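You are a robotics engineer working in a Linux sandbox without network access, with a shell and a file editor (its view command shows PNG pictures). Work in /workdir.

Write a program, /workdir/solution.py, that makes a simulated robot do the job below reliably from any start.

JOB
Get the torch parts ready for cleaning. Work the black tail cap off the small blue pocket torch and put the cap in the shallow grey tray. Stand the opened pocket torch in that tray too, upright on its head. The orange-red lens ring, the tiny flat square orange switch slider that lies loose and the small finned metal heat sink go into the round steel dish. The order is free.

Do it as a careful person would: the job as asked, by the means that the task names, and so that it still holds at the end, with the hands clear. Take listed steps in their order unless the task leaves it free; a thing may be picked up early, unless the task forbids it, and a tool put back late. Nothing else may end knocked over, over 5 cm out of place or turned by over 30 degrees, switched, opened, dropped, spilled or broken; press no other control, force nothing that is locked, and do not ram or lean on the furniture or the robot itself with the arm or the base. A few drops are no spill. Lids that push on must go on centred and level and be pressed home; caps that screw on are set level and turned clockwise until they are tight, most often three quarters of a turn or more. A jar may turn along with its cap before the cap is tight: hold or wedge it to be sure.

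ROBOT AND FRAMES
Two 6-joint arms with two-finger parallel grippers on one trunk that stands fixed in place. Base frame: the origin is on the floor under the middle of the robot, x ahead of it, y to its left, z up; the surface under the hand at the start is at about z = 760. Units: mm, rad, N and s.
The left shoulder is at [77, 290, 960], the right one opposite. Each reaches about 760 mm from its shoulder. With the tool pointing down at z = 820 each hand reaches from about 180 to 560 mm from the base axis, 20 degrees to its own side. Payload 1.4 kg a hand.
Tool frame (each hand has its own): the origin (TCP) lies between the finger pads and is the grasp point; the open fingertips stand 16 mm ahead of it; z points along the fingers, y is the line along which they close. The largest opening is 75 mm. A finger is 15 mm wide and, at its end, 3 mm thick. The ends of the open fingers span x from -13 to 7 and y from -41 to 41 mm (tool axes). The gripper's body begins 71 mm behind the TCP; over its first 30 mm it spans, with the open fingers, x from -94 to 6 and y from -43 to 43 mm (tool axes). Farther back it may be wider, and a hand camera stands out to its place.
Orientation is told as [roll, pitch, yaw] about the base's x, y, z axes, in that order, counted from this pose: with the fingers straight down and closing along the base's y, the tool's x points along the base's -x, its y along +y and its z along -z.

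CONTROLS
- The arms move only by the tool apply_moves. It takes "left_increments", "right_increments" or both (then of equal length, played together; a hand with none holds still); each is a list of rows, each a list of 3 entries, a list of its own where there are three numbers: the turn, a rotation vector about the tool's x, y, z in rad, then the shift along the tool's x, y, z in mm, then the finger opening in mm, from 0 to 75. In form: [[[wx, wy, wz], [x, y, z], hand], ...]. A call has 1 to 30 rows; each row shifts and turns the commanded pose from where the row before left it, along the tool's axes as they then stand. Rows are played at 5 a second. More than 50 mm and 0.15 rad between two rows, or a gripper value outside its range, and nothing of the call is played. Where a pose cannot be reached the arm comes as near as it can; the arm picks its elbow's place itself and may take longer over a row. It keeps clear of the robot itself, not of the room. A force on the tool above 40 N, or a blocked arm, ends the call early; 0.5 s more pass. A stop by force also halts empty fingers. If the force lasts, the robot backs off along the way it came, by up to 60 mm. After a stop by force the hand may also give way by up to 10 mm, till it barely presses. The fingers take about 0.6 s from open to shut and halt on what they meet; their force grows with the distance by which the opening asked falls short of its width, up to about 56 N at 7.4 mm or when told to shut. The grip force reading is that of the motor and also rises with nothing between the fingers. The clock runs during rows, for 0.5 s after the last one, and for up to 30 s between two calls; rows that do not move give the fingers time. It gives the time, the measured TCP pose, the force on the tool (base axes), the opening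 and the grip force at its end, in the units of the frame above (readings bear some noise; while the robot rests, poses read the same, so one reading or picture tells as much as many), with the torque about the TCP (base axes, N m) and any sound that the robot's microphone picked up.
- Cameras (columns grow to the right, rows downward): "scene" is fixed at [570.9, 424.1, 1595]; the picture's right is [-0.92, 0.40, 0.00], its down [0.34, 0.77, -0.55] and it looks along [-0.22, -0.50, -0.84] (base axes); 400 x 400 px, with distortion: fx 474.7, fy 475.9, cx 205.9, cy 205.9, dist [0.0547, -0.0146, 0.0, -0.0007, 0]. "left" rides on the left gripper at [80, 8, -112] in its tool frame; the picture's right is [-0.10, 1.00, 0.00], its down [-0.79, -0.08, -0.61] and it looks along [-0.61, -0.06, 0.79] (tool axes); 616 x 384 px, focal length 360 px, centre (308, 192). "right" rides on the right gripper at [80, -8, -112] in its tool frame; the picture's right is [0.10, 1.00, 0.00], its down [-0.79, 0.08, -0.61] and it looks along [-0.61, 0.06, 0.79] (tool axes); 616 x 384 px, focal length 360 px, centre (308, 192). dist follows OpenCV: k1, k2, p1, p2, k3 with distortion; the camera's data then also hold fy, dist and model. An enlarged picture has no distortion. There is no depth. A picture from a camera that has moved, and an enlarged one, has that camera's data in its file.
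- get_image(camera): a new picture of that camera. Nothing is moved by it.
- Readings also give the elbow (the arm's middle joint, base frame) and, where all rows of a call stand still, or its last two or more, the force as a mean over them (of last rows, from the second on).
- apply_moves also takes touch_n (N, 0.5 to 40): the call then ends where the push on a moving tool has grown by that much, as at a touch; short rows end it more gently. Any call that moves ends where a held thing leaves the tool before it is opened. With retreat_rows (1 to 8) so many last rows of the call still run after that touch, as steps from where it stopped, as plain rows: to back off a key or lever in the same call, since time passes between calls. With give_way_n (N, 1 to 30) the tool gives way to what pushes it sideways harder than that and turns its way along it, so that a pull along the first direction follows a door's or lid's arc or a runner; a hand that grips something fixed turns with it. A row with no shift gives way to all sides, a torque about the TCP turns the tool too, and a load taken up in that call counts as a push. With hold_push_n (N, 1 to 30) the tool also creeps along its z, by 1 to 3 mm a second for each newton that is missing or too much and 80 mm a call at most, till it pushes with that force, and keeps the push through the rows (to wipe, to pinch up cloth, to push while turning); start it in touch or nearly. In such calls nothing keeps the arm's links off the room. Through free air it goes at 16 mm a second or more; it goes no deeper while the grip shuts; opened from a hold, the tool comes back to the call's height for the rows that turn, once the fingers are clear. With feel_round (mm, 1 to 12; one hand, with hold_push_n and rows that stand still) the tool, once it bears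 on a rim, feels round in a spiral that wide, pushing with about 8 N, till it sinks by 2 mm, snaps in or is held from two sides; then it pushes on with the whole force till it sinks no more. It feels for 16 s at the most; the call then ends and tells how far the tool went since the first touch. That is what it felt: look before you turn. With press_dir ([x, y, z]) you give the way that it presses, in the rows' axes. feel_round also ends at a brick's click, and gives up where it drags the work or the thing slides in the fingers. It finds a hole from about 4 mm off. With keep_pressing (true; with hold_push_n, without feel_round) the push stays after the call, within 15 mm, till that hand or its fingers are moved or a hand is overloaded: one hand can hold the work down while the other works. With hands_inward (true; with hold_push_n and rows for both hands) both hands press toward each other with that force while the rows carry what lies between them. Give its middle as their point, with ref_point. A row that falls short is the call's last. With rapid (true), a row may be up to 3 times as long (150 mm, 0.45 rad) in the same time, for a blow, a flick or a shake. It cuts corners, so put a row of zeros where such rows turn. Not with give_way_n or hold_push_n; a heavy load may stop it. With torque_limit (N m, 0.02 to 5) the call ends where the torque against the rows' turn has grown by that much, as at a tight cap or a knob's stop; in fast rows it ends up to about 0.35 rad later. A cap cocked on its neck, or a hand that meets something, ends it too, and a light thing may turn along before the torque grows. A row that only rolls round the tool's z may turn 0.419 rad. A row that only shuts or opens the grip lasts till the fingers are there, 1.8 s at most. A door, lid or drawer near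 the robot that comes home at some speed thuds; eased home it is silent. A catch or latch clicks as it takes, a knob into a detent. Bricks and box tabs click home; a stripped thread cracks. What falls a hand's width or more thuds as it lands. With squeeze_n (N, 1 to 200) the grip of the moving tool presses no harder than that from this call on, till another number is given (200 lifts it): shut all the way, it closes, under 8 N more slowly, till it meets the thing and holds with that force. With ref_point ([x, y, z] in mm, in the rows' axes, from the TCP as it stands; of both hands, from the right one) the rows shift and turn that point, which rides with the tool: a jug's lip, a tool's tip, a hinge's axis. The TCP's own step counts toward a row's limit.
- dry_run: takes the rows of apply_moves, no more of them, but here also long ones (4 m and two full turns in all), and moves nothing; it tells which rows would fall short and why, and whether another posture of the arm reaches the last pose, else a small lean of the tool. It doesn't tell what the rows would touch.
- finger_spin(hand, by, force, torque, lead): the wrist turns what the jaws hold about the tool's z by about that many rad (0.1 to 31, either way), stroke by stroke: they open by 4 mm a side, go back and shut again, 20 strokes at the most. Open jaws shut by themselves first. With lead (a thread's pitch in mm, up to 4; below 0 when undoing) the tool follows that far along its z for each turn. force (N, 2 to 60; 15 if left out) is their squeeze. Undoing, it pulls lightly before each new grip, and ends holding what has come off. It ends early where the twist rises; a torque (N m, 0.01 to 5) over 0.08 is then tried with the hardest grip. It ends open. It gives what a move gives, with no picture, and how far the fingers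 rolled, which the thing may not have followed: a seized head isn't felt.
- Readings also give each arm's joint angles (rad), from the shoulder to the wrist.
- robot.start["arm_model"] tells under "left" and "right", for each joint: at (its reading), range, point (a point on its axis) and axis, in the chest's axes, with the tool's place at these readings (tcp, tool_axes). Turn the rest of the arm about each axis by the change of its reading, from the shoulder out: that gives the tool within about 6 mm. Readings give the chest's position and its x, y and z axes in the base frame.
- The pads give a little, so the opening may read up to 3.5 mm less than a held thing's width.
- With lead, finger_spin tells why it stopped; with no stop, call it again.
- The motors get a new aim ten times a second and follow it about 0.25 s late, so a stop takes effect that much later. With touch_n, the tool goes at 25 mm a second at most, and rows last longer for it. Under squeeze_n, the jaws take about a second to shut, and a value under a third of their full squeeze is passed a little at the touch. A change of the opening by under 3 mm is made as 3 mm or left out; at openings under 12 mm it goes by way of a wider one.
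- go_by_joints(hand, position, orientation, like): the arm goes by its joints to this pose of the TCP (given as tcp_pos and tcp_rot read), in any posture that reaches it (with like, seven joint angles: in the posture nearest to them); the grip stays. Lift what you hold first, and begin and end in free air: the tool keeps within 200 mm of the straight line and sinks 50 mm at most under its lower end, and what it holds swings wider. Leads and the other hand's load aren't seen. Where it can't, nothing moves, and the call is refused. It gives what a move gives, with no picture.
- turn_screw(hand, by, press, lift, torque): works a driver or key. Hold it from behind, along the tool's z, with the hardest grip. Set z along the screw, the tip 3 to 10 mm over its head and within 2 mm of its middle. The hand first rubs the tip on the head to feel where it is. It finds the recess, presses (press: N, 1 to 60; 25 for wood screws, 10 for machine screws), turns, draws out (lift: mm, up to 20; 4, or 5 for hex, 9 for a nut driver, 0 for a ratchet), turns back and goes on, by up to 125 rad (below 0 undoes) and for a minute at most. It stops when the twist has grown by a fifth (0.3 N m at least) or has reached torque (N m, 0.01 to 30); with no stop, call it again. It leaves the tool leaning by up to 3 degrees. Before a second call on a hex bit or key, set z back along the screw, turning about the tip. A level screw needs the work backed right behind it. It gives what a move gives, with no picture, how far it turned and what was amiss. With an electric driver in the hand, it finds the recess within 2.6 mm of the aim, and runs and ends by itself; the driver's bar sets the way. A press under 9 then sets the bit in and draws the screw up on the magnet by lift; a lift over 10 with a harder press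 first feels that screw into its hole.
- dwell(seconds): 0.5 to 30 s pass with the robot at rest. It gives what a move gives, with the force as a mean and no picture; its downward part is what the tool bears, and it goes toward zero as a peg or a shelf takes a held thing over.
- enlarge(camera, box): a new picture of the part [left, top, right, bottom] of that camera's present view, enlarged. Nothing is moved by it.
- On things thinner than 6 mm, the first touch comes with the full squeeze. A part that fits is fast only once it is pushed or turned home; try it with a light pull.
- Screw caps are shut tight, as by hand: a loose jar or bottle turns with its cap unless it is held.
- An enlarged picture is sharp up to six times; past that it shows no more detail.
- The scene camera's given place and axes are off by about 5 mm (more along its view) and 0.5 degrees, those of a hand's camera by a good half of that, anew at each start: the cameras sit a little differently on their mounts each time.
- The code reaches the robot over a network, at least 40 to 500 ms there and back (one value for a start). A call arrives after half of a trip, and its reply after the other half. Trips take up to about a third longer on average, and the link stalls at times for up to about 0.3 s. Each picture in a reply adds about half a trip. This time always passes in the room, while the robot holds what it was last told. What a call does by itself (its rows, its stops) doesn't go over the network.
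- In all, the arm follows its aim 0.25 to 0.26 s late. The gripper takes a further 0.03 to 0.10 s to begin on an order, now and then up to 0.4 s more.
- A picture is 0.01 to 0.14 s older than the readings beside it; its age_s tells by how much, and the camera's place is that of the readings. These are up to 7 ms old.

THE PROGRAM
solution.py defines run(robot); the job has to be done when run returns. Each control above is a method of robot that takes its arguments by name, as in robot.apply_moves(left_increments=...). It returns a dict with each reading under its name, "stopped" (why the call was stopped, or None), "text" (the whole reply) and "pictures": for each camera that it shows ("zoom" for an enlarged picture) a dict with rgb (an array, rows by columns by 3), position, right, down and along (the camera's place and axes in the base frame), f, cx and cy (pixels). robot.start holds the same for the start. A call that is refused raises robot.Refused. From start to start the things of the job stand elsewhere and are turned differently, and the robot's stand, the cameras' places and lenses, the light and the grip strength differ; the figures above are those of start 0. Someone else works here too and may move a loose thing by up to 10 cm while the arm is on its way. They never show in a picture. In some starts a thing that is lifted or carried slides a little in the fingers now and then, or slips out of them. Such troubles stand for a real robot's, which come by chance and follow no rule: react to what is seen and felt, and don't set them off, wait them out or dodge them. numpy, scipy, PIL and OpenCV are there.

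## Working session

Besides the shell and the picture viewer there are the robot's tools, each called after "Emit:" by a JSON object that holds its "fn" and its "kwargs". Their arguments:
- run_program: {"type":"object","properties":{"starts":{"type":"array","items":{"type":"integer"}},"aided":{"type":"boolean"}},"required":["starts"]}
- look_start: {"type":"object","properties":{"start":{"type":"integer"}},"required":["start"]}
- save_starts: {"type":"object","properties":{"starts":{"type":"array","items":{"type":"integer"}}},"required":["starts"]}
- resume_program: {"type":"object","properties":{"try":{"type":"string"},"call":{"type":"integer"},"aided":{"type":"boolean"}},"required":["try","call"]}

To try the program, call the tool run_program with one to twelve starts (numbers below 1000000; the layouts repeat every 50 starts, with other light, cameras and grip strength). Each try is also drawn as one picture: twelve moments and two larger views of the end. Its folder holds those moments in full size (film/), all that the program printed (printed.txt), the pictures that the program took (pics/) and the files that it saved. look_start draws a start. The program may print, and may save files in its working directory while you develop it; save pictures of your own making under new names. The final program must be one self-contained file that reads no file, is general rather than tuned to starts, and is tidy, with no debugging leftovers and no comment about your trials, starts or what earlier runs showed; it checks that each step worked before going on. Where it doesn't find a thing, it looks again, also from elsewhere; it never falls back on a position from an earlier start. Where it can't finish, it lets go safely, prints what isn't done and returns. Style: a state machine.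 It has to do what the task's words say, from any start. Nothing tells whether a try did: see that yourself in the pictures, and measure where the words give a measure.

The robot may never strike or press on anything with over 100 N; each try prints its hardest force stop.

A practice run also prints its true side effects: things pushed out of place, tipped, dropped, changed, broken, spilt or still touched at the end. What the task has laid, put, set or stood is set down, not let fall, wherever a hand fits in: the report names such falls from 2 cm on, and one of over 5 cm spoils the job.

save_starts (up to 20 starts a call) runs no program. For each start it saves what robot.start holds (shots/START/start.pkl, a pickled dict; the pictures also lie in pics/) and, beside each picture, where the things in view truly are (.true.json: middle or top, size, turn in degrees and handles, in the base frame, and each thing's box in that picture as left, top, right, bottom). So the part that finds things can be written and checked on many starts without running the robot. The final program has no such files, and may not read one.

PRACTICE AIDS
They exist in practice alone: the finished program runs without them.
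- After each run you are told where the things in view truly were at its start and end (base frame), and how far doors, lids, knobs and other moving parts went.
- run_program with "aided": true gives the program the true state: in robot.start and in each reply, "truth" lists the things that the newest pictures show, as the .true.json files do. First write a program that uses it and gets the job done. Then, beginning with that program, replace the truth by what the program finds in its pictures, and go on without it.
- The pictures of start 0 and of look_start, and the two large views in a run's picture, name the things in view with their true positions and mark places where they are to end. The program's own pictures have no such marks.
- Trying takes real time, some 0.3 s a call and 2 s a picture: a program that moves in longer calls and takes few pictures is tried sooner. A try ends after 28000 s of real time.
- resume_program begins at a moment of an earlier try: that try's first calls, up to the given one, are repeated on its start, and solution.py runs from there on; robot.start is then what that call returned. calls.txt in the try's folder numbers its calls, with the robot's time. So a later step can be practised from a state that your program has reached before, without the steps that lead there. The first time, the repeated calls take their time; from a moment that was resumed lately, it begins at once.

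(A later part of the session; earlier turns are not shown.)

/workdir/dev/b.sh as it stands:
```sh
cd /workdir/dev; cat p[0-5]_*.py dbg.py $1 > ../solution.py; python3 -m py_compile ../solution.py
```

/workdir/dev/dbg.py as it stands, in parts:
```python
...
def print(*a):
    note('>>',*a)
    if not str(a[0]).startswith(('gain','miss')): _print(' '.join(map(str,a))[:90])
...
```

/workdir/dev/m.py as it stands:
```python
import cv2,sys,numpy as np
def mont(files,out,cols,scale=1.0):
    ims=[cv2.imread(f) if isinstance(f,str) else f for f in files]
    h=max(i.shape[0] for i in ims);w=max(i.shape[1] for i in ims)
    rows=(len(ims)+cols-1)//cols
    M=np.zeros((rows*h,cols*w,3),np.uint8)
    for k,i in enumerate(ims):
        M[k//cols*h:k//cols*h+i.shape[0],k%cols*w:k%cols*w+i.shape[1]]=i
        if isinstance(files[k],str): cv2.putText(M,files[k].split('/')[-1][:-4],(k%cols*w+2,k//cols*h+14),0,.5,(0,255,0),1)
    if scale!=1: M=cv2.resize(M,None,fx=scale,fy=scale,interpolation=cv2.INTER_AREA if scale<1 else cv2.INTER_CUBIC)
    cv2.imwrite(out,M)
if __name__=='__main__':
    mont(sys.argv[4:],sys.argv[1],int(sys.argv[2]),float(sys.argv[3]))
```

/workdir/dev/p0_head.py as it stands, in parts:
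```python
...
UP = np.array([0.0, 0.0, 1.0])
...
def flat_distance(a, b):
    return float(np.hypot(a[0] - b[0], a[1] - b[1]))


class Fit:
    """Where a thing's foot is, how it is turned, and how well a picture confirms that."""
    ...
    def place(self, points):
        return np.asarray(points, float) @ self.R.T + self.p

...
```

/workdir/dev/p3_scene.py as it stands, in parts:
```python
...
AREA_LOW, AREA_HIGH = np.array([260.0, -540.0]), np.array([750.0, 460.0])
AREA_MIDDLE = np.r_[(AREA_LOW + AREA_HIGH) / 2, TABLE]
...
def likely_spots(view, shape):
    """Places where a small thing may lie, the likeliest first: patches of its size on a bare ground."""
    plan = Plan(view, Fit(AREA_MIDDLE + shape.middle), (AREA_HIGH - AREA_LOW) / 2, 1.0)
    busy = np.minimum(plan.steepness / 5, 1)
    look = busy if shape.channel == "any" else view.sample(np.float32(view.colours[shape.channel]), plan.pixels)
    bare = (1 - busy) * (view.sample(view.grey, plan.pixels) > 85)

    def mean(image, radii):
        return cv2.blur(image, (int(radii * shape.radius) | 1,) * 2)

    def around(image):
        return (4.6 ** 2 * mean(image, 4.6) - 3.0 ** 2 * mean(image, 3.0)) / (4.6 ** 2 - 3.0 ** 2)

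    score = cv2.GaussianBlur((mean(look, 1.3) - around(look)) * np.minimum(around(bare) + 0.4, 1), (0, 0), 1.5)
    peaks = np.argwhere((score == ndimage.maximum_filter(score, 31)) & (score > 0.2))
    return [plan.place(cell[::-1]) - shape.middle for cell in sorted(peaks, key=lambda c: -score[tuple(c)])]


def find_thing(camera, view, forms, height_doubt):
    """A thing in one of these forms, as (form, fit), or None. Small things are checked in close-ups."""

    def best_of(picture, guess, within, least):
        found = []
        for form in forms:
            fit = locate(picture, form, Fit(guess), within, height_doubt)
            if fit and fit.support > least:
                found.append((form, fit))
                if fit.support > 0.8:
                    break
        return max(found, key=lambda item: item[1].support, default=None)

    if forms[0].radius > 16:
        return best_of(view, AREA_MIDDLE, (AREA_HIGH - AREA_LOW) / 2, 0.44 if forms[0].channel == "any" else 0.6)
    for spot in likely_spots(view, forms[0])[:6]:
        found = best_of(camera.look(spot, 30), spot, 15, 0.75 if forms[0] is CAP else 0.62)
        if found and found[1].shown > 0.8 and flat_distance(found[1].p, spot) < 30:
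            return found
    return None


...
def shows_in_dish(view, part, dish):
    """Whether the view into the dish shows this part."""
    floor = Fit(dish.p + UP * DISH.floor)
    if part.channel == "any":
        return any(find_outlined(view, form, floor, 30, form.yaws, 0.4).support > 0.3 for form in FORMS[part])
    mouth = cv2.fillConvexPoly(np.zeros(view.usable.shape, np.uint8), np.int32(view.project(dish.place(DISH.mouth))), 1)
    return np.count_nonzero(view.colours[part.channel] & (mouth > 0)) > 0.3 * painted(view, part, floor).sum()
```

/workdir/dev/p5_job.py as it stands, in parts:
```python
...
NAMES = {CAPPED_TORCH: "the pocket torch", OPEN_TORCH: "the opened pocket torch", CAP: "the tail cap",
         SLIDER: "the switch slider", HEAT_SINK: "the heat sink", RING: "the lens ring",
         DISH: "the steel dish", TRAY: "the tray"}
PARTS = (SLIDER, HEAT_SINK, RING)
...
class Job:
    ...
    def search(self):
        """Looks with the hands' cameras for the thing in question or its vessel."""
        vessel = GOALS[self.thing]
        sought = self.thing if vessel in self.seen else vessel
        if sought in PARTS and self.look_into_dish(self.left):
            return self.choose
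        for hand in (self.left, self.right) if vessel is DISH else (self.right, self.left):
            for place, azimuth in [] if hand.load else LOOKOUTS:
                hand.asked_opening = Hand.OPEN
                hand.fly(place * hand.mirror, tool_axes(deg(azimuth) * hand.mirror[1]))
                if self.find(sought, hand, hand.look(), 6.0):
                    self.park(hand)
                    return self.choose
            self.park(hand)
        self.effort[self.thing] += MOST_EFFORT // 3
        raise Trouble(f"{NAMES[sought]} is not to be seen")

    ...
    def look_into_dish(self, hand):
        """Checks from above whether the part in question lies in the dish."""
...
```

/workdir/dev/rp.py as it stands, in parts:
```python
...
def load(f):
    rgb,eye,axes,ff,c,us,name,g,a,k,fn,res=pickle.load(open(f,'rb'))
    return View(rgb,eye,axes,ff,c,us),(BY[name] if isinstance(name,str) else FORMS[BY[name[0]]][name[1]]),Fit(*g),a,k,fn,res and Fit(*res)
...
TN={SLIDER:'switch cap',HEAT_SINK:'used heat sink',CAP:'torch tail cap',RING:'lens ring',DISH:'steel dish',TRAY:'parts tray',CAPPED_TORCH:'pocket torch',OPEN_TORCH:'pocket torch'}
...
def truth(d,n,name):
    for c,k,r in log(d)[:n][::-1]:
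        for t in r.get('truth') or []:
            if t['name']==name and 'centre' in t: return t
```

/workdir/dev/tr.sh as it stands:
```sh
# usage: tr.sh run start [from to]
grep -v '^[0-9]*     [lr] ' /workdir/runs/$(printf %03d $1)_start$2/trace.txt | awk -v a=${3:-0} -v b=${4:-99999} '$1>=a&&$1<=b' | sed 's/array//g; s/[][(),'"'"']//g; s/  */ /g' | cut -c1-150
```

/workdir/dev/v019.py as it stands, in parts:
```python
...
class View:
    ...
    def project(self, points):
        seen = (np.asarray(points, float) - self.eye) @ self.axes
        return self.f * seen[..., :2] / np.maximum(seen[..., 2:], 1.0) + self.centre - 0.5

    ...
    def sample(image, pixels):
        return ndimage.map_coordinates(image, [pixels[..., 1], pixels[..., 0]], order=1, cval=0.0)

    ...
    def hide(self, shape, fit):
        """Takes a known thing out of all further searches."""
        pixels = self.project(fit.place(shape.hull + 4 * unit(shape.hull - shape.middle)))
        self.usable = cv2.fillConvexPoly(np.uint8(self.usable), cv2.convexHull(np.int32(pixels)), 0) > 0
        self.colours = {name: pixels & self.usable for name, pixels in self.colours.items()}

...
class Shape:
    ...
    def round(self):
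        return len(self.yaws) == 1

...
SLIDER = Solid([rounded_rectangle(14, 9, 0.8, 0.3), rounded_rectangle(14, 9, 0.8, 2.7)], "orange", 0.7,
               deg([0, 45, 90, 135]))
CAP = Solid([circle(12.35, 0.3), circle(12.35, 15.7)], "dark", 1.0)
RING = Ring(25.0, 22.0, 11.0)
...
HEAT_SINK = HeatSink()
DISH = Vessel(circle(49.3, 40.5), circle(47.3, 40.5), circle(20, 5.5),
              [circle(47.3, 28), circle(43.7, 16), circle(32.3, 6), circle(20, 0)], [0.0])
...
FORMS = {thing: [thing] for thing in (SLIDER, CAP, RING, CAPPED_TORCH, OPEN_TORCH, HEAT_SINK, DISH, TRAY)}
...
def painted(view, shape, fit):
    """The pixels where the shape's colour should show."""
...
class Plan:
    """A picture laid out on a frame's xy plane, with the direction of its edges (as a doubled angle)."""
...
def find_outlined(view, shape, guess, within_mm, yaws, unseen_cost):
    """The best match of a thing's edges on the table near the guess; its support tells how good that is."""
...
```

```bash
cd /workdir/dev; cat > t_in.py <<'EOF'
from rp import *
rows=[]
for f in sorted(glob.glob('/workdir/runs/0[12][0-9]_start*/dbg/*indish.pkl')):
    d=f.split('/dbg')[0]
    if int(d.split('/')[-1][:3])<18: continue
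    try: v,sh,g,*_=load(f)
    except Exception as e: continue
    n=int(os.path.basename(f).split('_')[0])
    t=truth(d,n,'used heat sink');di=truth(d,n,'steel dish');r=truth(d,n,'lens ring')
    if t is None: continue
    inside=flat_distance(t['centre'],di['centre'])<40; rin=flat_distance(r['centre'],di['centre'])<40
    floor=Fit(g.p+UP*DISH.floor)
    sc=[find_outlined(v,form,floor,30,form.yaws,0.4).support for form in FORMS[HEAT_SINK]]
    rows.append((inside,rin,sc,f))
for key in ((1,0),(1,1),(0,0),(0,1)):
    a=np.array([r[2] for r in rows if (r[0],r[1])==key])
    if len(a): print(key,len(a)); print('  upright',np.sort(a[:,0]).round(2)); print('  tipped',np.sort(a[:,1:].max(1)).round(2))
pickle.dump(rows,open('/tmp/in.pkl','wb'))
EOF
python3 t_in.py; python3 m.py /tmp/m.png 3 0.6 ../runs/022_start2/dbg/011_torch.jpg ../runs/022_start2/dbg/017_sink.jpg ../runs/022_start2/dbg/218_indish.jpg
```

```text
(1, 0) 23
  upright [0.29 0.6  0.62 0.63 0.65 0.65 0.66 0.67 0.68 0.72 0.72 0.72 0.72 0.73 0.73 0.74 0.74 0.75 0.75 0.76 0.79 0.79 0.79]
  tipped [0.52 0.58 0.59 0.63 0.63 0.64 0.64 0.64 0.66 0.67 0.67 0.69 0.7  0.7  0.7  0.72 0.72 0.72 0.73 0.74 0.74 0.75 0.75]
(1, 1) 22
  upright [0.25 0.34 0.39 0.41 0.44 0.45 0.48 0.48 0.48 0.5  0.53 0.55 0.57 0.58 0.6  0.61 0.63 0.64 0.67 0.67 0.71 0.79]
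  tipped [0.37 0.42 0.42 0.45 0.47 0.48 0.5  0.5  0.52 0.52 0.52 0.53 0.58 0.58 0.58 0.58 0.6  0.6  0.63 0.64 0.66 0.67]
(0, 0) 37
  upright [0.18 0.19 0.2  0.2  0.2  0.2  0.21 0.21 0.21 0.21 0.21 0.21 0.21 0.21 0.22 0.22 0.22 0.22 0.22 0.22 0.22 0.22 0.22 0.22 0.22 0.23 0.23 0.23 0.23 0.24 0.24 0.24 0.24 0.25 0.25 0.26 0.28]
  tipped [0.26 0.27 0.27 0.28 0.28 0.28 0.28 0.29 0.29 0.29 0.29 0.29 0.29 0.29 0.3  0.3  0.3  0.3  0.3  0.3  0.3  0.31 0.31 0.31 0.31 0.31 0.32 0.32 0.32 0.33 0.33 0.33 0.33 0.34 0.34 0.35 0.37]
(0, 1) 13
  upright [0.37 0.37 0.39 0.39 0.39 0.4  0.41 0.42 0.43 0.44 0.45 0.46 0.46]
  tipped [0.41 0.41 0.41 0.41 0.42 0.42 0.42 0.43 0.43 0.44 0.45 0.45 0.46]
```

View /tmp/m.png

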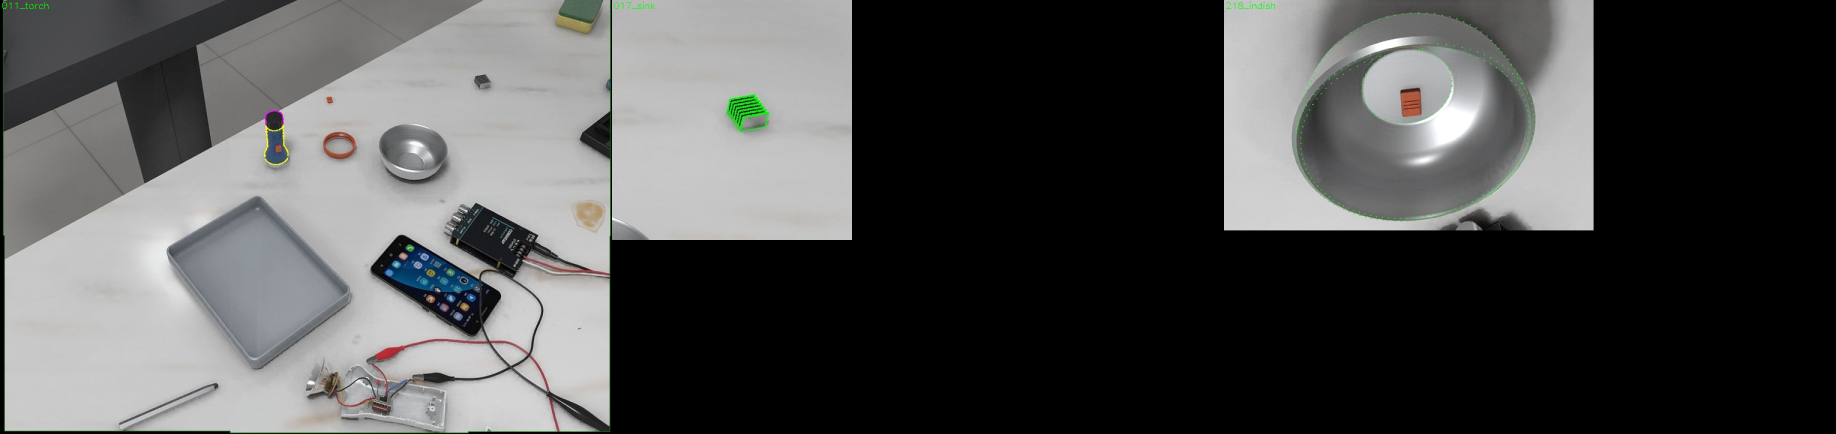

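```bash
cd /workdir/dev; cat > t_rank.py <<'EOF'
from rp import *
import multiprocessing as mp
def spots2(view, shape, k, mode):
    plan = Plan(view, Fit(AREA_MIDDLE + shape.middle), (AREA_HIGH - AREA_LOW) / 2, 1.0)
    busy = np.minimum(plan.steepness / 5, 1)
    grey = view.sample(view.grey, plan.pixels)
    if shape.channel=='any':
        look = busy if mode==0 else np.maximum(busy, np.clip((130-grey)/40,0,1)*plan.shown)
    else: look = view.sample(np.float32(view.colours[shape.channel]), plan.pixels)
    bare = (1 - busy) * (grey > 85)
    def mean(image, radii): return cv2.blur(image, (int(radii * shape.radius) | 1,) * 2)
    def around(image): return (4.6 ** 2 * mean(image, 4.6) - 3.0 ** 2 * mean(image, 3.0)) / (4.6 ** 2 - 3.0 ** 2)
    score = cv2.GaussianBlur((mean(look, 1.3) - around(look)) * np.minimum(around(bare) + k, 1), (0, 0), 1.5)
    peaks = np.argwhere((score == ndimage.maximum_filter(score, 31)) & (score > 0.15))
    return [(plan.place(cell[::-1]) - shape.middle,score[tuple(cell)]) for cell in sorted(peaks, key=lambda c: -score[tuple(c)])]
V=[(0.4,0),(0.15,0),(0.4,1),(0.15,1),(0.0,1)]
def one(f):
    d=f.split('/dbg')[0]
    try: v,sh,g,a,k,fn,res=load(f)
    except Exception: return []
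    if v.rgb.shape[1]<=616 or fn!='locate' or res is None: return []
    n=int(os.path.basename(f).split('_')[0]); v.hide(sh,res); out=[]
    di=truth(d,n,'steel dish')
    for shape in (HEAT_SINK,SLIDER,CAP):
        t=truth(d,n,TN[shape])
        if t is None or di is None or t['centre'][2]>775 or t['centre'][2]<750 or flat_distance(t['centre'],di['centre'])<45: continue
        r=[]
        for kk,m in V:
            sp=spots2(v,shape,kk,m); ds=[flat_distance(p,t['centre']) for p,s in sp]
            i=[j for j,x in enumerate(ds) if x<28]
            r.append(i[0] if i else 99)
        out.append((NAMES[shape],f.split('/')[3],n,r))
    return out
fs=[f for f in sorted(glob.glob('/workdir/runs/0[12][0-9]_start*/dbg/*_torch.pkl')) if int(f.split('/')[3][:3])>=16 and os.path.getsize(f)>1.5e6 and '020_' not in f]
print(len(fs))
with mp.Pool(8) as P: R=sum(P.map(one,fs),[])
for nm in set(r[0] for r in R):
    A=np.array([r[3] for r in R if r[0]==nm]); print(nm,len(A))
    for j,v in enumerate(V): print('  ',v,sorted(Counter(A[:,j].tolist()).items()))
    print([(r[1],r[2],r[3]) for r in R if r[0]==nm and r[3][3]>2][:14])
EOF
nproc; time python3 t_rank.py
```

```text
2
145
the switch slider 48
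   (0.4, 0) [(0, 41), (1, 7)]
   (0.15, 0) [(0, 48)]
   (0.4, 1) [(0, 41), (1, 7)]
   (0.15, 1) [(0, 48)]
   (0.0, 1) [(0, 48)]
[]
the tail cap 103
   (0.4, 0) [(0, 103)]
   (0.15, 0) [(0, 96), (1, 7)]
   (0.4, 1) [(0, 103)]
   (0.15, 1) [(0, 96), (1, 7)]
   (0.0, 1) [(0, 91), (1, 11), (2, 1)]
[]
the heat sink 90
   (0.4, 0) [(0, 44), (1, 14), (2, 15), (3, 1), (4, 5), (5, 7), (6, 4)]
   (0.15, 0) [(0, 52), (1, 13), (2, 17), (3, 6), (4, 2)]
   (0.4, 1) [(0, 87), (9, 1), (10, 1), (11, 1)]
   (0.15, 1) [(0, 87), (7, 1), (8, 1), (9, 1)]
   (0.0, 1) [(0, 87), (7, 1), (9, 1), (10, 1)]
[('019_start22', 11, [1, 4, 11, 9, 10]), ('019_start22', 130, [1, 4, 10, 8, 9]), ('019_start22', 177, [1, 3, 9, 7, 7])]
real	0m54.736s
user	1m39.470s
sys	0m8.086s
```

```bash
cd /workdir/dev; python3 - <<'EOF'
s=open('t_rank.py').read()
s=s.replace("look = busy if mode==0 else np.maximum(busy, np.clip((130-grey)/40,0,1)*plan.shown)","dark=np.clip((130-grey)/40,0,1)*plan.shown; look = (1-mode)*busy+mode*np.maximum(busy,dark) if mode>0 else (1+mode)*busy-mode*dark")
s=s.replace("V=[(0.4,0),(0.15,0),(0.4,1),(0.15,1),(0.0,1)]","V=[(0.25,0.3),(0.25,0.5),(0.25,0.7),(0.25,-0.3),(0.25,-0.5)]").replace("(HEAT_SINK,SLIDER,CAP)","(HEAT_SINK,)").replace("Pool(8)","Pool(2)")
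open('t_rank.py','w').write(s)
EOF
python3 t_rank.py
cat > t_in2.py <<'EOF'
from rp import *
rows=pickle.load(open('/tmp/in.pkl','rb'));out=[]
for inside,rin,sc,f in rows:
    v,sh,g,*_=load(f); floor=Fit(g.p+UP*DISH.floor)
    v.usable=v.usable&~ndimage.binary_dilation(v.colours['orange'],iterations=3)
    out.append((inside,rin,max(find_outlined(v,form,floor,30,form.yaws,0.4).support for form in FORMS[HEAT_SINK]),max(sc)))
for key in ((1,0),(1,1),(0,0),(0,1)):
    a=np.array([r[2:] for r in out if (r[0],r[1])==key]); print(key,'hidden',np.sort(a[:,0]).round(2)); print('       plain',np.sort(a[:,1]).round(2))
EOF
python3 t_in2.py
```

```text
145
the heat sink 90
   (0.25, 0.3) [(0, 69), (1, 18), (3, 2), (4, 1)]
   (0.25, 0.5) [(0, 87), (4, 3)]
   (0.25, 0.7) [(0, 87), (4, 1), (5, 2)]
   (0.25, -0.3) [(0, 80), (1, 10)]
   (0.25, -0.5) [(0, 87), (1, 3)]
[]
(1, 0) hidden [0.52 0.59 0.63 0.64 0.65 0.67 0.67 0.68 0.69 0.7  0.72 0.72 0.72 0.72 0.73 0.73 0.73 0.74 0.74 0.75 0.76 0.79 0.79]
       plain [0.52 0.6  0.63 0.64 0.65 0.67 0.67 0.68 0.69 0.72 0.72 0.72 0.73 0.73 0.73 0.74 0.74 0.75 0.75 0.76 0.79 0.79 0.79]
(1, 1) hidden [0.36 0.4  0.45 0.5  0.52 0.52 0.53 0.55 0.55 0.56 0.57 0.59 0.59 0.62 0.63 0.65 0.65 0.67 0.69 0.71 0.71 0.81]
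       plain [0.42 0.42 0.44 0.45 0.47 0.48 0.5  0.5  0.52 0.53 0.53 0.58 0.58 0.6  0.6  0.63 0.64 0.64 0.67 0.67 0.71 0.79]
(0, 0) hidden [0.25 0.25 0.25 0.26 0.26 0.26 0.26 0.26 0.26 0.26 0.26 0.27 0.27 0.27 0.27 0.28 0.28 0.28 0.28 0.28 0.29 0.29 0.29 0.29 0.29 0.29 0.29 0.29 0.3  0.3  0.3  0.3  0.3  0.3  0.31 0.32 0.33]
       plain [0.26 0.27 0.27 0.28 0.28 0.28 0.28 0.29 0.29 0.29 0.29 0.29 0.29 0.29 0.3  0.3  0.3  0.3  0.3  0.3  0.3  0.31 0.31 0.31 0.31 0.31 0.32 0.32 0.32 0.33 0.33 0.33 0.33 0.34 0.34 0.35 0.37]
(0, 1) hidden [0.27 0.27 0.27 0.29 0.3  0.32 0.32 0.33 0.33 0.34 0.38 0.39 0.4 ]
       plain [0.41 0.41 0.41 0.42 0.42 0.42 0.43 0.44 0.45 0.45 0.46 0.46 0.46]
```

```bash
cd /workdir/dev; python3 - <<'EOF'
def sub(f,a,b):
    s=open(f).read(); assert s.count(a)==1,(f,a,s.count(a)); open(f,'w').write(s.replace(a,b))
sub('p3_scene.py','''    busy = np.minimum(plan.steepness / 5, 1)
    look = busy if shape.channel == "any" else view.sample(np.float32(view.colours[shape.channel]), plan.pixels)
    bare = (1 - busy) * (view.sample(view.grey, plan.pixels) > 85)
''','''    busy, grey = np.minimum(plan.steepness / 5, 1), view.sample(view.grey, plan.pixels)
    bare = (1 - busy) * (grey > 85)
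    if shape.channel == "any":
        look = (busy + np.clip((130 - grey) / 40, 0, 1) * plan.shown) / 2
    else:
        look = view.sample(np.float32(view.colours[shape.channel]), plan.pixels)
''')
sub('p3_scene.py','np.minimum(around(bare) + 0.4, 1)','np.minimum(around(bare) + 0.3, 1)')
sub('p3_scene.py','(score > 0.2))','(score > 0.17))')
sub('p3_scene.py','likely_spots(view, forms[0])[:6]','likely_spots(view, forms[0])[:7]')
sub('p3_scene.py','''        return any(find_outlined(view, form, floor, 30, form.yaws, 0.4).support > 0.3 for form in FORMS[part])
''','''        view.usable = view.usable & ~ndimage.binary_dilation(view.colours["orange"], iterations=3)
        return any(find_outlined(view, form, floor, 30, form.yaws, 0.4).support > 0.43 for form in FORMS[part])
''')
sub('p5_job.py','''        if sought in PARTS and self.look_into_dish(self.left):
''','''        if sought in PARTS and self.tried[sought] and self.look_into_dish(self.left):
''')
EOF
cat > t_in3.py <<'EOF'
from rp import *
rows=pickle.load(open('/tmp/in.pkl','rb'));out=defaultdict(list)
for inside,rin,sc,f in rows:
    v,sh,g,*_=load(f); floor=Fit(g.p+UP*DISH.floor); d=f.split('/dbg')[0]; n=int(os.path.basename(f).split('_')[0])
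    sin=flat_distance(truth(d,n,'switch cap')['centre'],truth(d,n,'steel dish')['centre'])<40
    mouth = cv2.fillConvexPoly(np.zeros(v.usable.shape, np.uint8), np.int32(v.project(g.place(DISH.mouth))), 1)
    c=np.count_nonzero(v.colours['orange'] & (mouth > 0))
    out[('slider',sin,'sink',inside,'ring',rin)].append((c/painted(v,SLIDER,floor).sum(),c/painted(v,RING,floor).sum()))
for k,a in out.items(): a=np.array(a); print(k,len(a),'as slider',np.percentile(a[:,0],[0,10,50,100]),'as ring',np.percentile(a[:,1],[0,10,50,100]))
EOF
python3 t_in3.py; for s in 27 28 29 2 3 11; do echo; echo $s; grep -h '>>' ../runs/022_start$s/trace.txt | grep -v 'miss' | cut -c1-80 | tr '\n' ';'; done
```

```text
('slider', True, 'sink', False, 'ring', False) 37 as slider [0.53 0.75 0.82 0.96] as ring [0.06 0.09 0.11 0.2 ]
('slider', True, 'sink', True, 'ring', False) 23 as slider [0.   0.   0.   1.49] as ring [0.  0.  0.  0.3]
('slider', True, 'sink', True, 'ring', True) 22 as slider [ 8.48  9.33 14.27 24.98] as ring [1.07 1.34 1.8  4.97]
('slider', True, 'sink', False, 'ring', True) 13 as slider [ 6.65  7.09 13.57 31.44] as ring [0.78 0.99 1.96 4.84]

27
51 >> gain 1.8 16.0 24.0;60 >> gain 1.3 16.0 24.0;70 >> gain 16.0 16.0 24.0;71 >> gain 30.3 30.0 24.0;72 >> gain 52.3 52.0 24.0;
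28
55 >> gain 1.6 16.0 24.0;64 >> gain 1.3 16.0 23.7;74 >> gain 13.1 16.0 24.0;75 >> gain 26.6 30.0 24.0;76 >> gain 51.7 52.0 24.0;
29
66 >> gain 2.2 16.0 23.8;81 >> gain 3.0 16.0 23.8;91 >> gain 11.1 16.0 23.7;92 >> gain 26.4 30.0 23.7;93 >> gain 48.6 52.0 23.7;
2
55 >> gain 3.1 16.0 23.8;64 >> gain 1.6 16.0 23.8;74 >> gain 16.3 16.0 23.8;75 >> gain 29.9 30.0 23.8;76 >> gain 53.3 52.0 23.8;
3
46 >> gain 2.7 16.0 23.8;57 >> gain 2.0 16.0 23.8;67 >> gain 11.4 16.0 23.8;68 >> gain 25.5 30.0 23.8;69 >> gain 47.4 52.0 23.8;
11
58 >> gain 2.4 16.0 23.7;68 >> gain 2.0 16.0 23.8;78 >> gain 16.2 16.0 23.8;79 >> gain 29.6 30.0 23.8;80 >> gain 52.3 52.0 23.8;
```

```bash
cd /workdir/dev; python3 - <<'EOF'
def sub(f,a,b):
    s=open(f).read(); assert s.count(a)==1,(f,a,s.count(a)); open(f,'w').write(s.replace(a,b))
sub('p3_scene.py','''    return np.count_nonzero(view.colours[part.channel] & (mouth > 0)) > 0.3 * painted(view, part, floor).sum()
''','''    area = np.count_nonzero(view.colours[part.channel] & (mouth > 0))
    return 0.42 < area / max(painted(view, part, floor).sum(), 1) < 6
''')
EOF
sh b.sh e30.py
```

```text
(no output)
```

Emit:
{"fn": "run_program", "kwargs": {"starts": [21,22,23,2], "aided": true}}

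```text
start 21: the program ran to its end; ended at 450 s after 330 calls; force stops 0; side effects: none; picture: runs/023_start21/film.png
truly, at the start (base frame, mm): pocket torch middle [438.0, -107.0, 798.0], turned 75.0 degrees; parts tray top [521.0, -314.0, 764.0], turned 102.0 degrees; lens ring middle [466.0, -24.0, 765.0], turned -164.0 degrees; steel dish middle [572.0, 237.0, 781.0], turned 96.0 degrees; switch cap middle [409.0, 97.0, 761.0], turned 120.0 degrees; used heat sink middle [412.0, 324.0, 766.0], turned -94.0 degrees; torch tail cap middle [438.0, -107.0, 844.0], turned 75.0 degrees; parts tray middle [521.0, -314.0, 772.0], turned 102.0 degrees
truly, at the end (base frame, mm): pocket torch middle [529.0, -366.0, 802.0], turned 39.0 degrees; parts tray top [522.0, -314.0, 764.0], turned 102.0 degrees; lens ring middle [580.0, 235.0, 788.0], turned -126.0 degrees; steel dish middle [573.0, 237.0, 781.0], turned 96.0 degrees; switch cap middle [584.0, 235.0, 768.0], turned 175.0 degrees; used heat sink middle [576.0, 232.0, 776.0], turned 145.0 degrees; parts tray middle [522.0, -314.0, 772.0], turned 102.0 degrees; torch tail cap middle [563.0, -294.0, 772.0], turned 29.0 degrees; sponge middle [520.0, 650.0, 776.0]
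truly, parts that move: pocket torch switch slides from 0 (shut) to 6 (open) mm: -0 at the start, -0 to -0 on the way, -0 at the end; volume knob turns from 0 (shut) to 270 (open) degrees: 70 at the start, 70 to 70 on the way, 70 at the end; bass knob turns from -135 (shut) to 135 (open) degrees: -0 at the start, -0 to -0 on the way, -0 at the end; treble knob turns from -135 (shut) to 135 (open) degrees: 50 at the start, 50 to 50 on the way, 50 at the end; red clip jaw turns from 0 (shut) to 14 (open) degrees: -0 at the start, -0 to -0 on the way, -0 at the end; cell tester sliding contact slides from 0 (shut) to 12 (open) mm: 0 at the start, 0 to 0 on the way, 0 at the end; small black clip jaw turns from 0 (shut) to 14 (open) degrees: -0 at the start, -0 to -0 on the way, -0 at the end; phone power button slides from 0 (shut) to 0 (open) mm: -0 at the start, -0 to -0 on the way, -0 at the end
put: TEST DROP the tail cap at [ 491. -291.  858.]
put: TEST DROP the heat sink at [412. 325. 848.]

start 22: the program ran to its end; ended at 702 s after 514 calls; force stops 0; side effects: lens ring on the floor; picture: runs/023_start22/film.png
truly, at the start (base frame, mm): pocket torch middle [530.0, 67.0, 798.0], turned -43.0 degrees; parts tray top [515.0, -285.0, 764.0], turned -92.0 degrees; lens ring middle [481.0, -38.0, 765.0], turned -111.0 degrees; steel dish middle [631.0, 55.0, 781.0], turned -112.0 degrees; switch cap middle [532.0, 252.0, 761.0], turned 162.0 degrees; used heat sink middle [424.0, 189.0, 766.0], turned -6.0 degrees; torch tail cap middle [530.0, 67.0, 844.0], turned -43.0 degrees; pocket torch switch middle [520.0, 56.0, 802.0], slid to -0.0 (shut 0.0, open 6.0); parts tray middle [515.0, -285.0, 772.0], turned -92.0 degrees
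truly, at the end (base frame, mm): pocket torch middle [525.0, -239.0, 802.0], turned -53.0 degrees; parts tray top [515.0, -285.0, 764.0], turned -92.0 degrees; steel dish middle [637.0, 51.0, 781.0], turned -111.0 degrees; switch cap middle [656.0, 52.0, 768.0], turned 144.0 degrees; used heat sink middle [643.0, 42.0, 775.0], turned -25.0 degrees; torch tail cap middle [510.0, -325.0, 772.0], turned -79.0 degrees; pocket torch switch middle [513.0, -248.0, 811.0], slid to 4.5 (shut 0.0, open 6.0); parts tray middle [515.0, -285.0, 772.0], turned -92.0 degrees
truly, parts that move: pocket torch switch slides from 0 (shut) to 6 (open) mm: -0 at the start, -0 to 4.6 on the way, 4.5 at the end; bass knob turns from -135 (shut) to 135 (open) degrees: -0 at the start, -0 to -0 on the way, -0 at the end; treble knob turns from -135 (shut) to 135 (open) degrees: 50 at the start, 50 to 50 on the way, 50 at the end; volume knob turns from 0 (shut) to 270 (open) degrees: 70 at the start, 70 to 70 on the way, 70 at the end; red clip jaw turns from 0 (shut) to 14 (open) degrees: -0 at the start, -0 to -0 on the way, -0 at the end; phone power button slides from 0 (shut) to 0 (open) mm: -0 at the start, -0 to -0 on the way, -0 at the end; phone volume down button slides from 0 (shut) to 0 (open) mm: -0 at the start, -0 to -0 on the way, -0 at the end; small black clip jaw turns from 0 (shut) to 14 (open) degrees: -0 at the start, -0 to -0 on the way, -0 at the end
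put: TEST DROP the opened pocket torch at [ 513. -169.  907.]
take: the right fingers shut to 0.0 mm instead of 26
search: the lens ring is not to be seen
search: the lens ring is not to be seen
search: the lens ring is not to be seen
not done: the lens ring is not in the steel dish, or was not seen there

start 23: the program ran to its end; ended at 1032 s after 759 calls; force stops 0; side effects: none; picture: runs/023_start23/film.png
truly, at the start (base frame, mm): pocket torch middle [561.0, -52.0, 798.0], turned -82.0 degrees; parts tray top [435.0, -293.0, 764.0], turned 79.0 degrees; lens ring middle [416.0, -33.0, 765.0], turned -79.0 degrees; steel dish middle [568.0, 95.0, 781.0], turned -16.0 degrees; switch cap middle [391.0, 153.0, 761.0], turned -39.0 degrees; used heat sink middle [470.0, 233.0, 766.0], turned 168.0 degrees; parts tray middle [435.0, -293.0, 772.0], turned 79.0 degrees; torch tail cap middle [561.0, -52.0, 844.0], turned -82.0 degrees; pocket torch switch middle [546.0, -54.0, 802.0], slid to -0.0 (shut 0.0, open 6.0)
truly, at the end (base frame, mm): pocket torch middle [427.0, -332.0, 802.0], turned -116.0 degrees; parts tray top [435.0, -293.0, 764.0], turned 79.0 degrees; lens ring middle [183.0, -38.0, 51.0], turned -88.0 degrees; steel dish middle [569.0, 95.0, 781.0], turned -15.0 degrees; switch cap middle [571.0, 88.0, 781.0], turned 127.0 degrees; used heat sink middle [569.0, 92.0, 773.0], turned 157.0 degrees; pocket torch switch middle [414.0, -325.0, 807.0], slid to 0.5 (shut 0.0, open 6.0); parts tray middle [435.0, -293.0, 772.0], turned 79.0 degrees; torch tail cap middle [440.0, -243.0, 772.0], turned -97.0 degrees
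truly, parts that move: pocket torch switch slides from 0 (shut) to 6 (open) mm: -0 at the start, -0 to 0.8 on the way, 0.5 at the end; volume knob turns from 0 (shut) to 270 (open) degrees: 70 at the start, 70 to 70 on the way, 70 at the end; bass knob turns from -135 (shut) to 135 (open) degrees: -0 at the start, -0 to -0 on the way, -0 at the end; treble knob turns from -135 (shut) to 135 (open) degrees: 50 at the start, 50 to 50 on the way, 50 at the end; red clip jaw turns from 0 (shut) to 14 (open) degrees: -0 at the start, -0 to -0 on the way, -0 at the end; cell tester sliding contact slides from 0 (shut) to 12 (open) mm: 0 at the start, 0 to 0 on the way, 0 at the end
put: TEST DROP the opened pocket torch at [490.  35. 851.]
take: the switch slider is not where it was
put: TEST DROP the switch slider at [422. 230. 849.]
search: the lens ring is not to be seen
take: the table was not felt
take: the switch slider is not where it was
search: the lens ring is not to be seen
search: the lens ring is not to be seen
not done: the lens ring is not in the steel dish, or was not seen there

start 2: the program ran to its end; ended at 539 s after 393 calls; force stops 0; side effects: none; picture: runs/023_start2/film.png
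truly, at the start (base frame, mm): pocket torch middle [450.0, -34.0, 798.0], turned 69.0 degrees; parts tray top [600.0, -181.0, 764.0], turned -1.0 degrees; lens ring middle [489.0, 58.0, 765.0], turned 93.0 degrees; steel dish middle [586.0, 115.0, 781.0], turned 77.0 degrees; switch cap middle [395.0, 120.0, 761.0], turned -30.0 degrees; used heat sink middle [532.0, 348.0, 766.0], turned -25.0 degrees; torch tail cap middle [450.0, -34.0, 844.0], turned 69.0 degrees; parts tray middle [600.0, -181.0, 772.0], turned -1.0 degrees
truly, at the end (base frame, mm): pocket torch middle [613.0, -175.0, 802.0], turned 107.0 degrees; parts tray top [599.0, -177.0, 764.0], turned -2.0 degrees; lens ring middle [593.0, 113.0, 779.0], turned 138.0 degrees; steel dish middle [592.0, 113.0, 781.0], turned 79.0 degrees; switch cap middle [607.0, 112.0, 768.0], turned -19.0 degrees; used heat sink middle [594.0, 109.0, 776.0], turned -14.0 degrees; sponge middle [520.0, 650.0, 776.0]; torch tail cap middle [551.0, -177.0, 772.0], turned 102.0 degrees
truly, parts that move: pocket torch switch slides from 0 (shut) to 6 (open) mm: -0 at the start, -0 to 3.7 on the way, 3.6 at the end; volume knob turns from 0 (shut) to 270 (open) degrees: 70 at the start, 70 to 70 on the way, 70 at the end; bass knob turns from -135 (shut) to 135 (open) degrees: -0 at the start, -0 to -0 on the way, -0 at the end; treble knob turns from -135 (shut) to 135 (open) degrees: 50 at the start, 50 to 50 on the way, 50 at the end; red clip jaw turns from 0 (shut) to 14 (open) degrees: -0 at the start, -0 to -0 on the way, -0 at the end; cell tester sliding contact slides from 0 (shut) to 12 (open) mm: 0 at the start, 0 to 0 on the way, 0 at the end
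take: the right arm was stopped: stopped in row 4 (right hand): the held thing left the to
hand_over: TEST DROP the pocket torch at [473. -74. 915.]
put: TEST DROP the lens ring at [525. 132. 920.]
```

```bash
cd /workdir/dev; cat path.py; python3 path.py 23 22 'lens ring' 0 999 | head -30; python3 path.py 23 23 'lens ring' 0 999 | head -30
```

```text
from rp import *
d=f'/workdir/runs/{int(sys.argv[1]):03d}_start{sys.argv[2]}';name=sys.argv[3];a,b=map(int,sys.argv[4:6]);last=None
for n,(c,k,r) in enumerate(log(d),1):
    t=[t for t in r.get('truth') or [] if t['name']==name and 'centre' in t]
    if a<=n<=b and t and t[0]['centre']!=last: last=t[0]['centre'];print(n,r.get('clock'),last,t[0].get('tilt'),end=' | ')
print()
1 None [481.0, -38.0, 765.0] 0 | 116 178.8 [471.0, -33.0, 765.0] 0 | 149 227.4 [-15.0, 387.0, 23.0] 43 | 150 229.1 [-68.0, 385.0, 5.0] 180 | 
1 None [416.0, -33.0, 765.0] 0 | 79 128.2 [242.0, -15.0, 92.0] 30 | 80 129.6 [183.0, -38.0, 51.0] 0 | 
```

```bash
cd /workdir/dev; sh tr.sh 23 22 0 260 | grep -v 'None\|miss\|see sink\|see slider\|see cap' | cut -c1-120 | tail -62
```

```text
64 see torch 513. -23.5 853.9 d 5.2 1.1 1.6 -17.9 -35.4 12 0.63
70 see torch 512. -23.2 854.8 d -1. 0.2 1. -18. -35.2 12 0.59
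72 == pull_cap pocket torch
73 >> gain 2.2 16.0 23.8
76 == twist_cap pocket torch
77 see torch 513.7 -24.4 857.4 d 1.7 -1.1 2.6 -18.5 -36.3 11 0.67
80 see torch 513.7 -24.3 857.3 d 0. 0.1 -0.1 -18.5 -36.2 11 0.64
82 == pull_cap pocket torch
83 >> gain 13.4 16.0 23.8
84 >> gain 29.3 30.0 23.8
85 >> gain 50.1 52.0 23.8
86 see torch 513.9 -16.3 856.7 d 0.2 8. -0.6 -18.1 -37.1 11 0.67
86 == put tail cap
89 see tray 518.2 -282.4 760. d 3.6 -9.6 0. 0. 0. 88 0.76
91 see tray 524.2 -286. 760. d 6. -3.6 0. 0. 0. 88 0.74
98 == take_barrel opened pocket torch
103 see torch 505.9 -10.8 867.7 d 5.6 18.2 1.8 -20.1 -37.2 9 0.83
107 see torch 503.1 -13.3 867.2 d -2.7 -2.5 -0.4 -19.8 -36.9 10 0.84
110 see torch 502.7 -14.1 865.9 d -0.4 -0.8 -1.3 -19.6 -37.1 10 0.85
114 == put opened pocket torch
117 >> put: TEST DROP the opened pocket torch at 513. -169. 907.
117 == recover opened pocket torch
119 == survey opened pocket torch
127 see tray 514.6 -272.8 760. d 9.6 -232.8 0. 0. 0. 88 0.77
127 see dish 627.4 68. 760. d 122.4 108. 0. 0. 0. 0 0.79
127 see torch1 511.8 -19.1 759.9 d 6.8 20.9 -0.1 0. 0.1 73 0.87
127 see ring 467.5 -21.1 760. d -37.5 18.9 0. 0. 0. 8 0.85
131 == take opened pocket torch
131 way right 517.8 -0.1 759.8 az 43 9 lean 30 op 71 gap 14 26 30
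133 see torch1 515.8 -20.8 767.5 d 4. -1.7 7.7 0.2 0.4 70 0.79
135 see torch1 516.7 -20.6 764.5 d 0.9 0.1 -3. -0.2 -0.6 71 0.79
140 see torch1 511.3 -26.2 766.2 d -5.5 -5.6 0.2 -0.1 -0.2 70 0.66
148 see torch1 512.2 -28.3 766.2 d 0.9 -2.1 0.6 -0.1 -0.3 69 0.66
149 >> take: the right fingers shut to 0.0 mm instead of 26
149 == recover opened pocket torch
151 == survey opened pocket torch
160 see tray 514.6 -274. 760. d 9.6 -234. 0. 0. 0. 88 0.77
160 see dish 627.4 68. 760. d 122.4 108. 0. 0. 0. 0 0.79
160 see torch1 448.3 -7.9 759.9 d -56.7 32.1 -0.1 -0. 0.1 -66 0.88
173 == take opened pocket torch
173 way left 434.7 22. 759.9 az -66 -29 lean 5 op 60 gap 84 35 0
176 see torch1 458.9 -43.6 758.4 d 10.6 -35.7 -1.5 -3.2 7.5 -63 0.91
178 see torch1 454.6 -37. 763.3 d -4.4 6.6 5. -4. 6. -63 0.86
187 see torch1 452.2 -31.1 765.2 d -2.4 5.9 3.9 -4.3 5.3 -63 0.67
197 see torch1 452.1 -32.7 764.5 d -0.1 -1.7 3.4 -2.6 6.7 -63 0.67
199 == take_barrel opened pocket torch
203 see torch 488.6 -9.1 835.4 d 0.4 9.7 0.1 -16.1 -35.1 -85 0.82
205 see torch 488.3 -8.4 835.9 d -0.3 0.7 0.5 -16.3 -35.8 -85 0.83
207 see torch 487.6 -8.9 835.4 d -0.7 -0.5 -0.5 -16.2 -36. -85 0.84
211 == put opened pocket torch
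214 see tray 521.8 -282.4 760. d 7.2 -8.4 0. 0. 0. 86 0.75
215 see torch 429.4 -234.4 856.9 d -0.5 0.7 0.3 22. -9.6 -171 0.86
217 see tray 526.6 -282.4 760. d 4.8 0. 0. 0. 0. 86 0.77
218 see torch 522.7 -241.1 801.3 d -0. -0.2 -0.1 1.3 0.1 -175 0.85
225 see torch 530. -234.9 768.2 d -0.3 1.8 1.7 -0.7 -1.6 0 0.78
225 == survey opened pocket torch
234 see tray 514.6 -272.8 760. d 9.6 -232.8 0. 0. 0. 88 0.76
234 see dish 627.4 68. 760. d 122.4 108. 0. 0. 0. 0 0.79
234 see torch 520.6 -227.1 759.9 d 15.6 -187.1 -0.1 0.1 -0.1 0 0.86
247 == take switch slider
247 way left 527.4 265.7 759.9 az -19 -15 lean 15 op 34 gap 63 9 0
259 == put switch slider
```

```bash
cd /workdir/dev; awk '$1>=131&&$1<=150' ../runs/023_start22/trace.txt | sed 's/array//g; s/[][(),'"'"']//g; s/  */ /g' | cut -c1-130; python3 path.py 23 22 'pocket torch' 115 160; python3 m.py /tmp/m.png 2 1.0 ../runs/023_start22/dbg/13[35]_torch1.jpg ../runs/023_start22/dbg/14[08]_torch1.jpg
```

```text
131 see slider 527.5 265.8 759.9 d 0.5 -0.2 -0.1 -0.1 0. 161 0.85
131 == take opened pocket torch
131 way right 517.8 -0.1 759.8 az 43 9 lean 30 op 71 gap 14 26 30
132 r 22 459.8 -56.5 896.5 F -2.1 -2.1 1.1 op 71.0 0.0 206.8 
133 see torch1 515.8 -20.8 767.5 d 4. -1.7 7.7 0.2 0.4 70 0.79
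134 r 5 492.7 -27.9 846.2 F -9.1 -5.7 0.4 op 71.0 0.0 209.3 
135 see torch1 516.7 -20.6 764.5 d 0.9 0.1 -3. -0.2 -0.6 71 0.79
136 r 5 518. -7.2 792.7 F -6.5 -4.5 0.6 op 71.0 0.1 211.6 
137 r 2 518.6 -6.8 789.1 F 0.0 0.0 1.8 op 71.0 0.1 212.6 
138 r 5 518.6 -6.6 782.7 F 1.4 0.2 4.1 op 70.8 0.1 214.3 push 
139 r 5 518.6 -6.6 782.4 F 0.0 -1.0 5.8 op 70.8 0.1 215.9 push 
140 see torch1 511.3 -26.2 766.2 d -5.5 -5.6 0.2 -0.1 -0.2 70 0.66
140 >> miss -5.2 -4.9 0. 6.045406700441163 -1.7292529915332793
141 r 2 516.9 -9.1 785.8 F 4.5 2.2 -2.7 op 71.0 0.0 217.6 
142 r 2 518.4 -1.5 798.4 F 5.4 3.1 -1.7 op 71.0 0.1 218.6 
143 r 3 511.4 -10.7 793.4 F 7.9 6.2 -1.6 op 71.0 0.0 219.9 
144 r 2 513.9 -12.1 795.1 F -4.5 -3.6 1.8 op 71.0 0.0 220.9 
145 r 2 513.6 -13. 790.8 F -3.5 -1.3 1.6 op 71.0 0.1 221.9 
146 r 5 515.3 -12.8 782.3 F -1.7 1.1 4.0 op 70.8 0.1 223.6 push 
147 r 5 515.3 -12.7 782. F 0.6 0.0 5.5 op 70.8 0.0 225.2 push 
148 see torch1 512.2 -28.3 766.2 d 0.9 -2.1 0.6 -0.1 -0.3 69 0.66
148 >> miss -0.8 -0.9 0. 5.630520206143387 0.028741074349798387
149 r 2 517.9 -7.6 781.8 F -1.9 -0.6 4.0 op 0.0 35.6 227.4 heard: thud thud
149 >> take: the right fingers shut to 0.0 mm instead of 26
149 == recover opened pocket torch
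150 r 2 516.9 -6. 782.9 F 0.1 0.6 0.3 op 20.0 0.0 229.1 
115 177.2 [512.0, -160.0, 867.0] 14 | 116 178.8 [513.0, -35.0, 776.0] 95 | 149 227.4 [451.0, -17.0, 777.0] 90 | 
```

View /tmp/m.png

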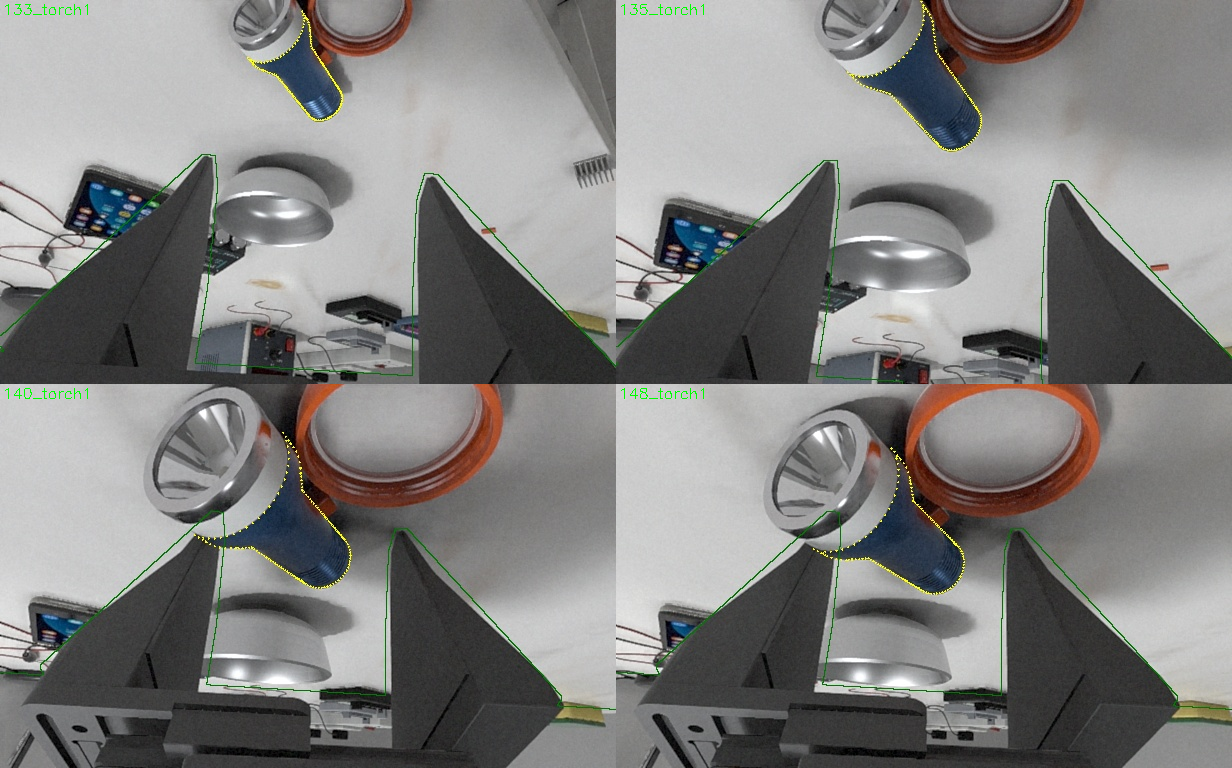

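```bash
cd /workdir/dev; grep -n '>> take\|>> put' ../runs/023_start23/trace.txt | cut -c1-100; python3 path.py 23 23 'switch cap' 0 999; awk '/== take switch slider/{p=1} p&&/>> take/{print; p=0} p' ../runs/023_start23/trace.txt | grep -v 'sink\|see cap\|ring' | sed 's/array//g; s/[][(),'"'"']//g; s/  */ /g' | cut -c1-120 | head -8
```

```text
92:80 >> put: TEST DROP the opened pocket torch at [490.  35. 851.]
214:227 >> take: the switch slider is not where it was
251:271 >> put: TEST DROP the switch slider at [422. 230. 849.]
423:472 >> take: the table was not felt
476:536 >> take: the switch slider is not where it was
1 None [391.0, 153.0, 761.0] 0 | 226 345.8 [420.0, 236.0, 761.0] 0 | 267 399.2 [411.0, 226.0, 762.0] 0 | 268 400.9 [422.0, 229.0, 798.0] 3 | 269 402.4 [422.0, 230.0, 836.0] 3 | 270 403.9 [428.0, 242.0, 767.0] 90 | 535 738.9 [429.0, 242.0, 767.0] 90 | 537 740.8 [434.0, 234.0, 761.0] 0 | 645 881.1 [423.0, 227.0, 762.0] 0 | 646 883.2 [436.0, 228.0, 798.0] 3 | 647 885.6 [436.0, 228.0, 880.0] 3 | 648 888.1 [529.0, 150.0, 917.0] 11 | 650 890.7 [563.0, 93.0, 836.0] 15 | 652 893.0 [567.0, 90.0, 791.0] 15 | 653 894.2 [569.0, 89.0, 783.0] 14 | 654 896.0 [571.0, 89.0, 783.0] 14 | 655 897.2 [571.0, 88.0, 781.0] 0 | 
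222 == take switch slider
222 way left 393.7 152.6 759.9 az -38 -14 lean 15 op 34 gap 60 9 0
223 r 14 231.6 -399.7 981.9 F 4.3 -0.8 2.0 op 58.5 0.0 340.1 
224 l 9 366.1 173.2 899.9 F -0.1 -1.2 2.1 op 34.2 0.1 342.7 
225 see slider 387.2 154.9 749.5 d -6.5 2.2 -10.4 8.6 -2.1 -39 0.97
226 l 8 378.9 160.1 794.2 F -2.8 1.2 2.5 op 34.2 0.1 345.8 
227 see slider None
227 >> take: the switch slider is not where it was
```

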